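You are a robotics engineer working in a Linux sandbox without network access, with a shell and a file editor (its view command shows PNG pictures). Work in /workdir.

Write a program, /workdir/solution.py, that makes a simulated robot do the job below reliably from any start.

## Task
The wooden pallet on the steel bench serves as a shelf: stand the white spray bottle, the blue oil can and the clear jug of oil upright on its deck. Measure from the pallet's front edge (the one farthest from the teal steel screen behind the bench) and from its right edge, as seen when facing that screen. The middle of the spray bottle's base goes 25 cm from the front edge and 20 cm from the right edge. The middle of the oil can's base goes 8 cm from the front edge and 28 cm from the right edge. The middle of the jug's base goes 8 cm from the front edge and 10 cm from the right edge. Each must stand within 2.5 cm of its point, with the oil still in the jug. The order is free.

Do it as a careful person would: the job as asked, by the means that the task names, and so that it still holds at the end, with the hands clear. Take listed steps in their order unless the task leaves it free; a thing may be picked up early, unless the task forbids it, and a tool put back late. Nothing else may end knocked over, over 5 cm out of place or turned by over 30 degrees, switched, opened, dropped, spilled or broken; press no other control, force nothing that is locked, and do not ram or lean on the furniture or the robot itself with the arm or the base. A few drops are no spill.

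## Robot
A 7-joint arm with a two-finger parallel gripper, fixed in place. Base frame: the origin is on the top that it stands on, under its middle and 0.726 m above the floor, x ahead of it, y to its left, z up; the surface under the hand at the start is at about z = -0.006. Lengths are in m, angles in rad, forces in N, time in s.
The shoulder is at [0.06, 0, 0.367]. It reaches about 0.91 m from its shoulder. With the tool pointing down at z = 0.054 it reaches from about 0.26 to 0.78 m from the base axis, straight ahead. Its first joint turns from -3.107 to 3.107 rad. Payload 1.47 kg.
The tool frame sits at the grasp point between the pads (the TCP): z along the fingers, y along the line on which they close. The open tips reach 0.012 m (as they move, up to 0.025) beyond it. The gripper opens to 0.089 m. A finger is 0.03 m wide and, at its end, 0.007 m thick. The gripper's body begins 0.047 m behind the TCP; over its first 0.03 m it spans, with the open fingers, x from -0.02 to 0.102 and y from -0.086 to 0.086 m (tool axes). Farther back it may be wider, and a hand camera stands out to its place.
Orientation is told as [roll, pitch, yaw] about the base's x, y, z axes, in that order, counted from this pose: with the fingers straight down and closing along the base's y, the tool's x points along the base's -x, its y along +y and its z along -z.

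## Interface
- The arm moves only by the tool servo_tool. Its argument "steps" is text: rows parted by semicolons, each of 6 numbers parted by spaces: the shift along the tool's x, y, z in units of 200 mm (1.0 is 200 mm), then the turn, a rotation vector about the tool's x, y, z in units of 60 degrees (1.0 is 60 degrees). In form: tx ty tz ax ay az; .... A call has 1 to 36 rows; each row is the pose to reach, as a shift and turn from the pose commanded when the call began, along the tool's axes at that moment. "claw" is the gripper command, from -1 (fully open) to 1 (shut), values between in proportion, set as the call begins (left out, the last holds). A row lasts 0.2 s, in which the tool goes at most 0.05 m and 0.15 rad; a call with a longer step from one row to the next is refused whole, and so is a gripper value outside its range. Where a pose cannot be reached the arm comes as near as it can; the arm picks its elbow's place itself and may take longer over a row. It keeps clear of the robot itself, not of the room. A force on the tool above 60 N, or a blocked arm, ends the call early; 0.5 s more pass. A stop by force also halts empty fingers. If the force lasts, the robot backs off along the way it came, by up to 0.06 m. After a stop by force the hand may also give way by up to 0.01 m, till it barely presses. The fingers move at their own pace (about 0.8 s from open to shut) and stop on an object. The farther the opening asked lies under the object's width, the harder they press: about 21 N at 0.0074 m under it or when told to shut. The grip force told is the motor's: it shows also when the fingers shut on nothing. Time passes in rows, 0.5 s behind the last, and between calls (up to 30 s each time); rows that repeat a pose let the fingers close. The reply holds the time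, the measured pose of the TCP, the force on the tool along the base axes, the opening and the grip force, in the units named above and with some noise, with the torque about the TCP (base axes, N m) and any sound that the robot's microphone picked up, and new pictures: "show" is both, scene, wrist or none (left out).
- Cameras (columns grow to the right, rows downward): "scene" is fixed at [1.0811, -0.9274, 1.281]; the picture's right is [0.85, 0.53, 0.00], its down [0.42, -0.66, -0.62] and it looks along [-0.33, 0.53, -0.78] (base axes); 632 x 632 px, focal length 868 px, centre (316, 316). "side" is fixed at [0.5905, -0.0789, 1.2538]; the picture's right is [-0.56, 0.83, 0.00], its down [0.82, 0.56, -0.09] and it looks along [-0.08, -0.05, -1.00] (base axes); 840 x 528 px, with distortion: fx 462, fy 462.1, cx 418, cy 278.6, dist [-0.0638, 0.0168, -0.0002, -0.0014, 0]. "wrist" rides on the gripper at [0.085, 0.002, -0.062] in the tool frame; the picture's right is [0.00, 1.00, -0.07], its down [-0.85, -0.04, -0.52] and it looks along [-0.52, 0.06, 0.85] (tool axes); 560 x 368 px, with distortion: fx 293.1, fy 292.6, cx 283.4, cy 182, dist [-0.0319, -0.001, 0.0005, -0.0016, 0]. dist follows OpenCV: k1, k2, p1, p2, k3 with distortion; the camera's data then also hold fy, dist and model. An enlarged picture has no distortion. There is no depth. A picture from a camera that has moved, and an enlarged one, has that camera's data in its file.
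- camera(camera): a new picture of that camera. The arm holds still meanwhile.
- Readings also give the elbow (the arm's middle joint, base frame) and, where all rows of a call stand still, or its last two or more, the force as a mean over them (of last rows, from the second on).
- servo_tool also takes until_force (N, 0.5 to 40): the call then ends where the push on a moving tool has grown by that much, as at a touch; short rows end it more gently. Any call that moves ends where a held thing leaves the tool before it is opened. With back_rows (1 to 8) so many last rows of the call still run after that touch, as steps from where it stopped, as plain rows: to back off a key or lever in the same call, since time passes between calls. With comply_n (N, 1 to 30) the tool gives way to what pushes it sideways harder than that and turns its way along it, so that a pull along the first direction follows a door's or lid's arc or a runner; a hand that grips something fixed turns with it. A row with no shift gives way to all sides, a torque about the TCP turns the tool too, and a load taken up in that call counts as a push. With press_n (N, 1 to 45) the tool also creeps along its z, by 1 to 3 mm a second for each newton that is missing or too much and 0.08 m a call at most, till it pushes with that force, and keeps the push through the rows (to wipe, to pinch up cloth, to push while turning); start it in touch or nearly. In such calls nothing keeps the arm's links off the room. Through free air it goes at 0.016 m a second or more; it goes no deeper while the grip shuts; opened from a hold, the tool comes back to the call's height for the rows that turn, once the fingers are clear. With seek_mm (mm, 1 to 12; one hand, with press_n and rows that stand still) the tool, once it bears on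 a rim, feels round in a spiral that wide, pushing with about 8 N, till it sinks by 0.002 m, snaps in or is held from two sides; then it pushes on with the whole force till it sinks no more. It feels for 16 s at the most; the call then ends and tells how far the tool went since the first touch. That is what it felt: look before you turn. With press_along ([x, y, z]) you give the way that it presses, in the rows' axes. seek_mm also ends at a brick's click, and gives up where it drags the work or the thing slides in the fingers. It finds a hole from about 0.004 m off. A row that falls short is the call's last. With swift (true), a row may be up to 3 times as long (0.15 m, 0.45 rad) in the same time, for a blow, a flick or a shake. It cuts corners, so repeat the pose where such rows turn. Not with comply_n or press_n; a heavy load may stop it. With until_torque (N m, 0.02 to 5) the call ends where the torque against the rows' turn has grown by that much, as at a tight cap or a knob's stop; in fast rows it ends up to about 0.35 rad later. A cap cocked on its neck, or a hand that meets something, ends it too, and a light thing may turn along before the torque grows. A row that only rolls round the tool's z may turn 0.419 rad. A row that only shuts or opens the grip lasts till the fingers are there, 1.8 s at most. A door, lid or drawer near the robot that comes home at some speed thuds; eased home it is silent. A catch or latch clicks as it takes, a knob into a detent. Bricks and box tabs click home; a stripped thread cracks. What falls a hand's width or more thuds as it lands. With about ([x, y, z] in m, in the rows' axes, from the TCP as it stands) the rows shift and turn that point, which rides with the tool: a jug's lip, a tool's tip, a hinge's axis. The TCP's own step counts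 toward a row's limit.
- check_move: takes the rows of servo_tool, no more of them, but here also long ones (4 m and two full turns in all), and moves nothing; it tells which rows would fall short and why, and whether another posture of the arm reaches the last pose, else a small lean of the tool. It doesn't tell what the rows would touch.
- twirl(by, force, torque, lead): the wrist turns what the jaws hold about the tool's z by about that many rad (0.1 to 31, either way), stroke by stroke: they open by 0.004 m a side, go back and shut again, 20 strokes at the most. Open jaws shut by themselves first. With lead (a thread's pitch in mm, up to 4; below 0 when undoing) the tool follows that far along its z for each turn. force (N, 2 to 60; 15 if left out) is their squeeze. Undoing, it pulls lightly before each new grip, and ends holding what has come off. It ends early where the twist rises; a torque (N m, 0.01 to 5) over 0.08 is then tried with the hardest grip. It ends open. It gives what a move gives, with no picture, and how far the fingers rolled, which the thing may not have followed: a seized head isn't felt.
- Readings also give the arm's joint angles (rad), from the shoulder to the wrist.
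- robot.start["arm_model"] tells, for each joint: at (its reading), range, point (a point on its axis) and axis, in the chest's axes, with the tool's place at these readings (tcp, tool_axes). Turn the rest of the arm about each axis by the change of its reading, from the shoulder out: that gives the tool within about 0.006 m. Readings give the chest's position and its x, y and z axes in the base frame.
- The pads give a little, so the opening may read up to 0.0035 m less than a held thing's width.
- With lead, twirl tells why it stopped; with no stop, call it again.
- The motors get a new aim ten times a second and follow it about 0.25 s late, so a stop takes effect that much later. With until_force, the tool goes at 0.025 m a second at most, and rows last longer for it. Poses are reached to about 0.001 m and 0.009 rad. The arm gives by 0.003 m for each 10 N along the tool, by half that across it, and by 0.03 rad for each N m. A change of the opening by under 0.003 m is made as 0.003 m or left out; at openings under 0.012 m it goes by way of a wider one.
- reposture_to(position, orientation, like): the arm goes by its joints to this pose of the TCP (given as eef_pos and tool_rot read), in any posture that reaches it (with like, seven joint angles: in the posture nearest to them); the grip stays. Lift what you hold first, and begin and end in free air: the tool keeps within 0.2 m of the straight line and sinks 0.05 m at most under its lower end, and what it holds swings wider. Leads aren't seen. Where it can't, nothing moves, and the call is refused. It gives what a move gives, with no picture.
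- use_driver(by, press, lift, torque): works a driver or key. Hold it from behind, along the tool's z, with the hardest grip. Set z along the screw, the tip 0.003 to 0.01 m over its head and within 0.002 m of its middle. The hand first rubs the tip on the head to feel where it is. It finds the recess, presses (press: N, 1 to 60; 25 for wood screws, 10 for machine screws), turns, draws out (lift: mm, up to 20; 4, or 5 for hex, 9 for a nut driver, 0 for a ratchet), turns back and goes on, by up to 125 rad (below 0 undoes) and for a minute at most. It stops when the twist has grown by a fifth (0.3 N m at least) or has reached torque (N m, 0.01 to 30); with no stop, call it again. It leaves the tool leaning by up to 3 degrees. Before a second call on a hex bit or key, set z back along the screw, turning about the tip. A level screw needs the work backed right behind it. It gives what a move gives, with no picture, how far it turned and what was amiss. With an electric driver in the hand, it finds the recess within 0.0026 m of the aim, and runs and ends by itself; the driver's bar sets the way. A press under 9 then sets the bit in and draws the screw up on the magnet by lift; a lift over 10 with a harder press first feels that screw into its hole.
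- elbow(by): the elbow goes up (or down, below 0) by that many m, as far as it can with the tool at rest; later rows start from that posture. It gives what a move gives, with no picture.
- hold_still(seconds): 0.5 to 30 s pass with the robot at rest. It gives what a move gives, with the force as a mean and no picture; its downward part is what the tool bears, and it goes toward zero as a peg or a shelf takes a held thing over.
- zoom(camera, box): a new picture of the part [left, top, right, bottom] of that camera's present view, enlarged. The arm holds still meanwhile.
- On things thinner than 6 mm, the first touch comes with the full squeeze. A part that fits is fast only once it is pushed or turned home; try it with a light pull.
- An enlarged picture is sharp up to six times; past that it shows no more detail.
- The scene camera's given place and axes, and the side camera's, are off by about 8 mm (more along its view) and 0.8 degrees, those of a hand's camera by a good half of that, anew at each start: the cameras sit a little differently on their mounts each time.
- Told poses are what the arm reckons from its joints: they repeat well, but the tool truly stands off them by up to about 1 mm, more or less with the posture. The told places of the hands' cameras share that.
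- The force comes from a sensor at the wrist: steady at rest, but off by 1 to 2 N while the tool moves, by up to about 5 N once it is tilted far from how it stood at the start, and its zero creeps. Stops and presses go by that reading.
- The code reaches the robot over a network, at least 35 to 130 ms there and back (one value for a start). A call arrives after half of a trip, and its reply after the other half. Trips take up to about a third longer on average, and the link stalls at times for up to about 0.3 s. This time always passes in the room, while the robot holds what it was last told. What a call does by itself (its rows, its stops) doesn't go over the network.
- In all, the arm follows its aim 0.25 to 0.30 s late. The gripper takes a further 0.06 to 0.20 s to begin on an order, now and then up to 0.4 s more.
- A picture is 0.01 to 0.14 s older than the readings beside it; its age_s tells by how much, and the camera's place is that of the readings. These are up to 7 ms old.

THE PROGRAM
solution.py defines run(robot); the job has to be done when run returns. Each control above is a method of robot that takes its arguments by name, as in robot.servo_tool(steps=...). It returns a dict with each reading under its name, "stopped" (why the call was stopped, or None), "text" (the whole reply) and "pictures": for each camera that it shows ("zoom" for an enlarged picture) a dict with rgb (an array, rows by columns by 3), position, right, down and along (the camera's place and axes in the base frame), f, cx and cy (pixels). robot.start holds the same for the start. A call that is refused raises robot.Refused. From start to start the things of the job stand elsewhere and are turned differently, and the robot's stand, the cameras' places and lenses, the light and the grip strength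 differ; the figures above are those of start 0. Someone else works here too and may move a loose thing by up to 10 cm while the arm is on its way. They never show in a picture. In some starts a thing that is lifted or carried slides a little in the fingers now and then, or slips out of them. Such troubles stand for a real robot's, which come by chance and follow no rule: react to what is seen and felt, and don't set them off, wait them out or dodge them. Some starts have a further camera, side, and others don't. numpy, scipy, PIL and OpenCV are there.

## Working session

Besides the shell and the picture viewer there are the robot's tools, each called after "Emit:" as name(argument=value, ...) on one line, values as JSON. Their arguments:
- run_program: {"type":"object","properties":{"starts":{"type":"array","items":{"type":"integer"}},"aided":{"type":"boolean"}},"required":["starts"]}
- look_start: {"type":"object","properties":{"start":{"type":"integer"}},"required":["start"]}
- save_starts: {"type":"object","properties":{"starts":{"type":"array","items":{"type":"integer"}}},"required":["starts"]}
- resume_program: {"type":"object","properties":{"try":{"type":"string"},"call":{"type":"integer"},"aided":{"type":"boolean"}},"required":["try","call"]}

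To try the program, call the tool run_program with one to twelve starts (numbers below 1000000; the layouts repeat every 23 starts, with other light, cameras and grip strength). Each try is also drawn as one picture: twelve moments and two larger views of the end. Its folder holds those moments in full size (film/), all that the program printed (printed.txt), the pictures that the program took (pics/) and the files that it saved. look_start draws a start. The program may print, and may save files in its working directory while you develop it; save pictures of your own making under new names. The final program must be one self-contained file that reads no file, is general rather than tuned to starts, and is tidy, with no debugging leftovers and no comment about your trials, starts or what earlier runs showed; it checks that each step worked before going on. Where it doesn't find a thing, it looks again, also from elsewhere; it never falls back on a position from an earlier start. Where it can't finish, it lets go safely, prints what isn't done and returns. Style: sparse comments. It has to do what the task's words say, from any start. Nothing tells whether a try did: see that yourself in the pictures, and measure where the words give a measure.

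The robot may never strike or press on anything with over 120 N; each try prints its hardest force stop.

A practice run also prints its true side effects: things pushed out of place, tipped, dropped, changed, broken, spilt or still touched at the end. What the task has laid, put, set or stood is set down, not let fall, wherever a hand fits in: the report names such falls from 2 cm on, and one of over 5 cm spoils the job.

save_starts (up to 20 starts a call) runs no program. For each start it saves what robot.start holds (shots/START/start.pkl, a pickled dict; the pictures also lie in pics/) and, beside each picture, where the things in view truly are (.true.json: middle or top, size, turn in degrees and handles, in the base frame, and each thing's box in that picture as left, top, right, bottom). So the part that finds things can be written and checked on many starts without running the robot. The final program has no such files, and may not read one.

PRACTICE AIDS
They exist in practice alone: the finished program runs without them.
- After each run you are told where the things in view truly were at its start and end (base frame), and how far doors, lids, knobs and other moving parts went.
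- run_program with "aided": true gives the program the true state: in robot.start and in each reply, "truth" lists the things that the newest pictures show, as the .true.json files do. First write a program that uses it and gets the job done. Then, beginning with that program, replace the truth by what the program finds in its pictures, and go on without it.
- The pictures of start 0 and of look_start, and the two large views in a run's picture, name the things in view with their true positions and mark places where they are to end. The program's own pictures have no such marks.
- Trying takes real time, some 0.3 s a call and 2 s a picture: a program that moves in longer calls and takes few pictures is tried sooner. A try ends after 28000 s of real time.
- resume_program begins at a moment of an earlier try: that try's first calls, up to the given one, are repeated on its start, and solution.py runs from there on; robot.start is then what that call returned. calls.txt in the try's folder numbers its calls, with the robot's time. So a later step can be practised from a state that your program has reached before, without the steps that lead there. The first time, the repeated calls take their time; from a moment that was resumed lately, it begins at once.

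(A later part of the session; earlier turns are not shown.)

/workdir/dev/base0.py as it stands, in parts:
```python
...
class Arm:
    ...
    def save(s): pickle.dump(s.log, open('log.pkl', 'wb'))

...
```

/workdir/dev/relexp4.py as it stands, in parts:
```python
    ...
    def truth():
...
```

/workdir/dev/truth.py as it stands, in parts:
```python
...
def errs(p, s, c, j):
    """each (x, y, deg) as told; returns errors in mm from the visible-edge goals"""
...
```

```bash
cd /workdir && cat dev/truth.py && python3 -c "
exec(open('dev/truth.py').read())
D={518905:((.85,.146,-142),(.875,.083,126),(.834,.24,89),(.68,.157,167)), 323839:((.769,.252,-133),(.806,.196,166),(.727,.398,-72),(.6,.234,-151)), 95571:((.854,-.343,-179),(.841,-.409,-155),(.93,-.213,-123),(.72,-.252,-147)), 875443:((.408,-.063,-97),(.47,-.083,-55),(.288,.024,-28),(.305,-.167,6)), 307810:((.743,.215,-134),(.781,.159,145),(.732,.313,134),(.573,.198,-149)), 119360:((.066,-.647,134),(.008,-.684,110),(.21,-.609,-162),(.06,-.48,108)), 780947:((.689,-.38,180),(.674,-.447,148),(.767,-.252,-122),(.558,-.265,160)), 514875:((.867,.179,-139),(.9,.121,-123),(.835,.324,-70),(.701,.176,-144)), 616789:((.689,-.453,176),(.67,-.517,155),(.778,-.33,-127),(.565,-.333,149)), 138555:((.763,.256,-131),(.805,.204,-141),(.711,.395,-62),(.595,.237,-178)), 34946:((.852,.205,-137),(.885,.149,141),(.811,.348,-64),(.685,.195,-138)), 98523:((.789,.178,-135),(.825,.122,177),(.753,.326,-74),(.62,.173,166))}
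for k,v in D.items():
    print(k, errs(*v))
"; wc solution.py; ls runs | tail -14
```

```text
def true_pallet(tr):
    p = {x['name']: x for x in tr}['front of the pallet']
    return upright(p['top'], np.radians(p['yaw'])) @ shift([0.215, -0.1845, 0])
def true_pose(tr, name):
    t = {x['name']: x for x in tr}['oil jug' if name == 'jug' else name]; sc = np.ones(3)
    if name == 'oil can': sc = np.array(t['size']) / [.1847, .078, .185]
    off = {'oil can': .027 * sc[0], 'jug': -.0145, 'spray bottle': .003}[name]
    return upright([*t['centre'][:2], t['foot_top_z'][0]], np.radians(t['yaw'])) @ shift([off, 0, 0]), sc

def errs(p, s, c, j):
    """each (x, y, deg) as told; returns errors in mm from the visible-edge goals"""
    import numpy as np
    def R(d): d=np.radians(d); return np.array([[np.cos(d),-np.sin(d)],[np.sin(d),np.cos(d)]])
    corner=np.array(p[:2])+R(p[2])@[.215,-.1845]; out=[]
    for t,o,g in ((s,.003,(.25,.2)),(c,.027,(.08,.28)),(j,-.0145,(.08,.1))):
        b=np.array(t[:2])+R(t[2])@[o,0]; l=R(p[2]).T@(b-corner); out.append(np.round(1e3*(l-[-g[1],g[0]])))
    return out
518905 [array([ 4., -3.]), array([ 3., -0.]), array([3., 2.])]
323839 [array([ 2., -3.]), array([-0., -2.]), array([-0., -2.])]
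95571 [array([2., 1.]), array([ 2., -2.]), array([5., 3.])]
875443 [array([-0.,  0.]), array([ 3., -0.]), array([4., 1.])]
307810 [array([-1., -2.]), array([1., 2.]), array([ 1., -2.])]
119360 [array([1., 1.]), array([ 4., -1.]), array([-4., -1.])]
780947 [array([ 3., -0.]), array([ 1., -1.]), array([ 2., -6.])]
514875 [array([1., 1.]), array([ 4., -1.]), array([-2., -1.])]
616789 [array([ 2., -1.]), array([-0., -2.]), array([4., 0.])]
138555 [array([-0., -0.]), array([ 4., -1.]), array([-0.,  1.])]
34946 [array([-1., -5.]), array([ 5., -2.]), array([-1., -2.])]
98523 [array([ 1., -3.]), array([-1., -2.]), array([1., 1.])]
 1678  9524 84446 solution.py
043_start135007
043_start450276
044_start119360
044_start138555
044_start307810
044_start323839
044_start34946
044_start514875
044_start518905
044_start616789
044_start780947
044_start875443
044_start95571
044_start98523
```

View /workdir/runs/044_start307810/film.png

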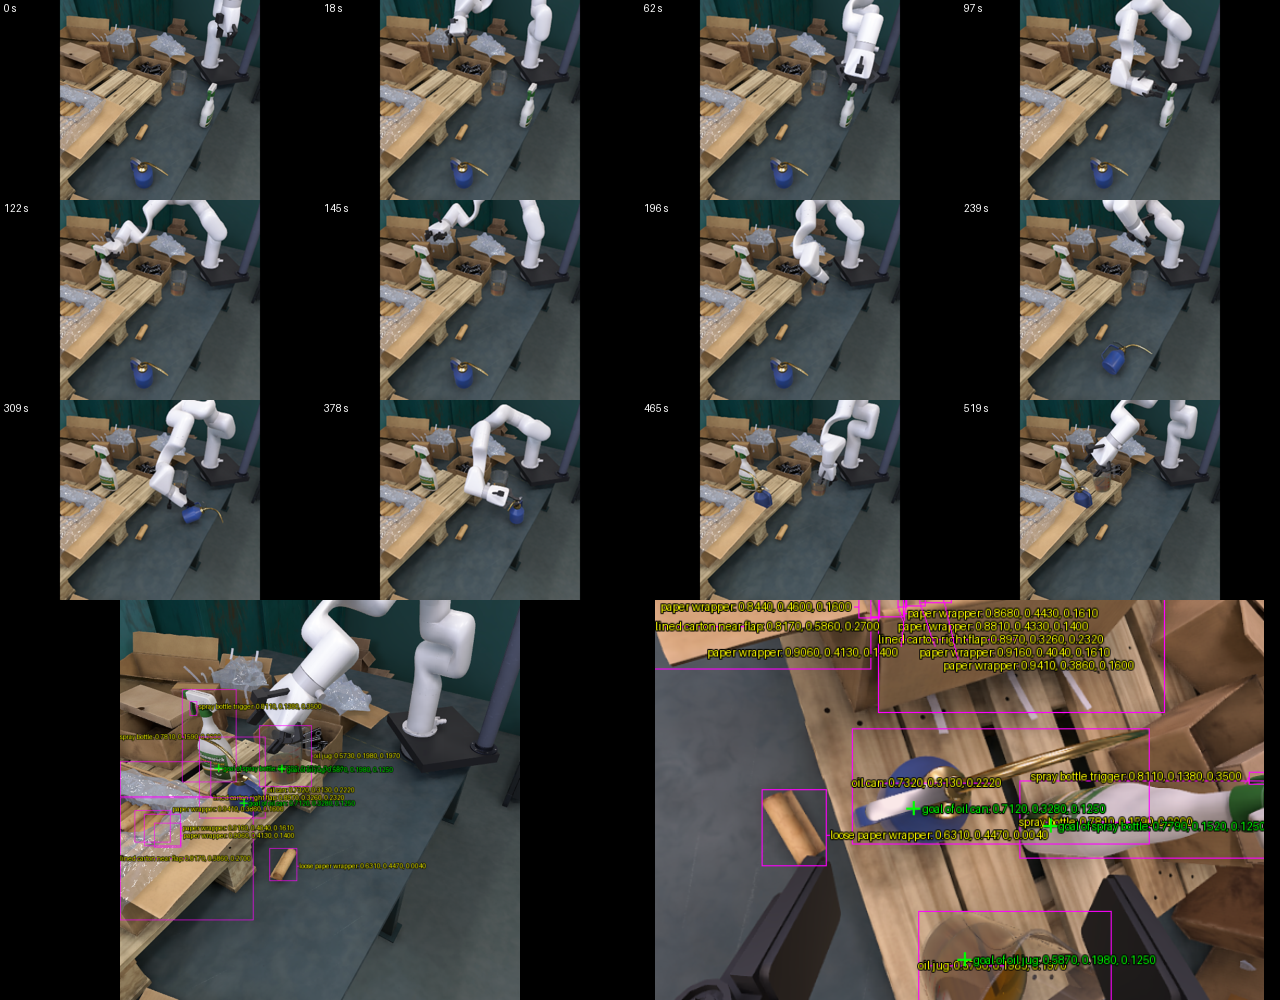

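```bash
cd /workdir && for d in runs/044_*; do echo "== $d"; cat $d/printed.txt; tail -1 $d/calls.txt | cut -c1-120; done; ls runs/044_start307810 runs/044_start307810/film runs/044_start307810/pics | head -120
```

```text
== runs/044_start119360
The spray bottle stands 1 mm from its point.
The oil can stands 6 mm from its point.
The jug stands 3 mm from its point.
179 391.7 s zoom
== runs/044_start138555
The spray bottle stands 1 mm from its point.
The oil can stands 2 mm from its point.
The jug stands 3 mm from its point.
145 287.6 s zoom
== runs/044_start307810
The spray bottle stands 1 mm from its point.
The oil can stands 1 mm from its point.
The jug stands 2 mm from its point.
233 518.5 s zoom
== runs/044_start323839
The spray bottle stands 3 mm from its point.
The oil can stands 1 mm from its point.
The jug stands 3 mm from its point.
141 284.0 s zoom
== runs/044_start34946
The spray bottle stands 4 mm from its point.
The oil can stands 7 mm from its point.
The jug stands 2 mm from its point.
146 301.1 s zoom
== runs/044_start514875
The spray bottle stands 1 mm from its point.
The oil can stands 4 mm from its point.
The jug stands 3 mm from its point.
159 306.4 s zoom
== runs/044_start518905
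The spray bottle stands 4 mm from its point.
The oil can stands 1 mm from its point.
The jug stands 2 mm from its point.
172 346.5 s zoom
== runs/044_start616789
jug: the jug isn't where it was
jug: the jug isn't where it was
The spray bottle stands 1 mm from its point.
The oil can stands 2 mm from its point.
The jug stands 2 mm from its point.
204 421.1 s zoom
== runs/044_start780947
The spray bottle stands 1 mm from its point.
The oil can stands 2 mm from its point.
The jug stands 4 mm from its point.
134 258.9 s zoom
== runs/044_start875443
The spray bottle stands 2 mm from its point.
The oil can stands 3 mm from its point.
The jug stands 3 mm from its point.
183 391.8 s zoom
== runs/044_start95571
The spray bottle stands 2 mm from its point.
The oil can stands 2 mm from its point.
The jug stands 5 mm from its point.
180 360.8 s zoom
== runs/044_start98523
The spray bottle stands 1 mm from its point.
The oil can stands 1 mm from its point.
The jug stands 3 mm from its point.
138 284.4 s zoom
runs/044_start307810:
calls.txt
film
film.png
pics
printed.txt
solution.py

runs/044_start307810/film:
00_0s.png
01_18s.png
02_62s.png
03_97s.png
04_122s.png
05_145s.png
06_196s.png
07_239s.png
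08_309s.png
09_378s.png
10_465s.png
11_519s.png

runs/044_start307810/pics:
000_scene.json
000_scene.png
000_side.json
000_side.png
000_wrist.json
000_wrist.png
002_wrist.json
002_wrist.png
005_wrist.json
005_wrist.png
007_wrist.json
007_wrist.png
010_wrist.json
010_wrist.png
012_wrist.json
012_wrist.png
016_zoom.json
016_zoom.png
018_zoom.json
018_zoom.png
021_zoom.json
021_zoom.png
025_zoom.json
025_zoom.png
027_zoom.json
027_zoom.png
032_zoom.json
032_zoom.png
035_zoom.json
035_zoom.png
039_zoom.json
039_zoom.png
042_zoom.json
042_zoom.png
046_wrist.json
046_wrist.png
048_wrist.json
048_wrist.png
052_wrist.json
052_wrist.png
093_zoom.json
093_zoom.png
097_zoom.json
097_zoom.png
102_wrist.json
102_wrist.png
105_wrist.json
105_wrist.png
108_wrist.json
108_wrist.png
129_zoom.json
129_zoom.png
132_zoom.json
132_zoom.png
136_zoom.json
136_zoom.png
139_zoom.json
139_zoom.png
142_zoom.json
142_zoom.png
146_zoom.json
146_zoom.png
148_wrist.json
148_wrist.png
151_wrist.json
151_wrist.png
154_wrist.json
154_wrist.png
172_zoom.json
172_zoom.png
175_zoom.json
175_zoom.png
177_zoom.json
177_zoom.png
179_zoom.json
179_zoom.png
182_wrist.json
182_wrist.png
184_wrist.json
184_wrist.png
187_wrist.json
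187_wrist.png
202_zoom.json
202_zoom.png
206_zoom.json
206_zoom.png
209_wrist.json
209_wrist.png
211_wrist.json
211_wrist.png
215_wrist.json
215_wrist.png
231_zoom.json
231_zoom.png
233_zoom.json
233_zoom.png
235_wrist.json
```

```bash
cd /workdir && python3 -c "
from PIL import Image
import glob
ds=sorted(glob.glob('runs/044_*'))
ds=[d for d in ds if '307810' not in d]
for k in range(0,len(ds),3):
    sub=ds[k:k+3]
    im=Image.new('RGB',(1280,600*len(sub)))
    for i,d in enumerate(sub):
        im.paste(Image.open(d+'/film.png').crop((0,0,1280,600)),(0,600*i))
    im.save('dev/sheet044_%d.png'%(k//3)); print(k//3,sub)
"; ls src; wc -l src/*
```

```text
0 ['runs/044_start119360', 'runs/044_start138555', 'runs/044_start323839']
1 ['runs/044_start34946', 'runs/044_start514875', 'runs/044_start518905']
2 ['runs/044_start616789', 'runs/044_start780947', 'runs/044_start875443']
3 ['runs/044_start95571', 'runs/044_start98523']
a_geometry.py
b_things.py
c_plan.py
d_views.py
e1_calibrate.py
e2_pallet.py
e3_find.py
f_arm.py
g_job.py
  102 src/a_geometry.py
  216 src/b_things.py
  444 src/c_plan.py
  127 src/d_views.py
   66 src/e1_calibrate.py
   68 src/e2_pallet.py
  196 src/e3_find.py
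  133 src/f_arm.py
  326 src/g_job.py
 1678 total
```

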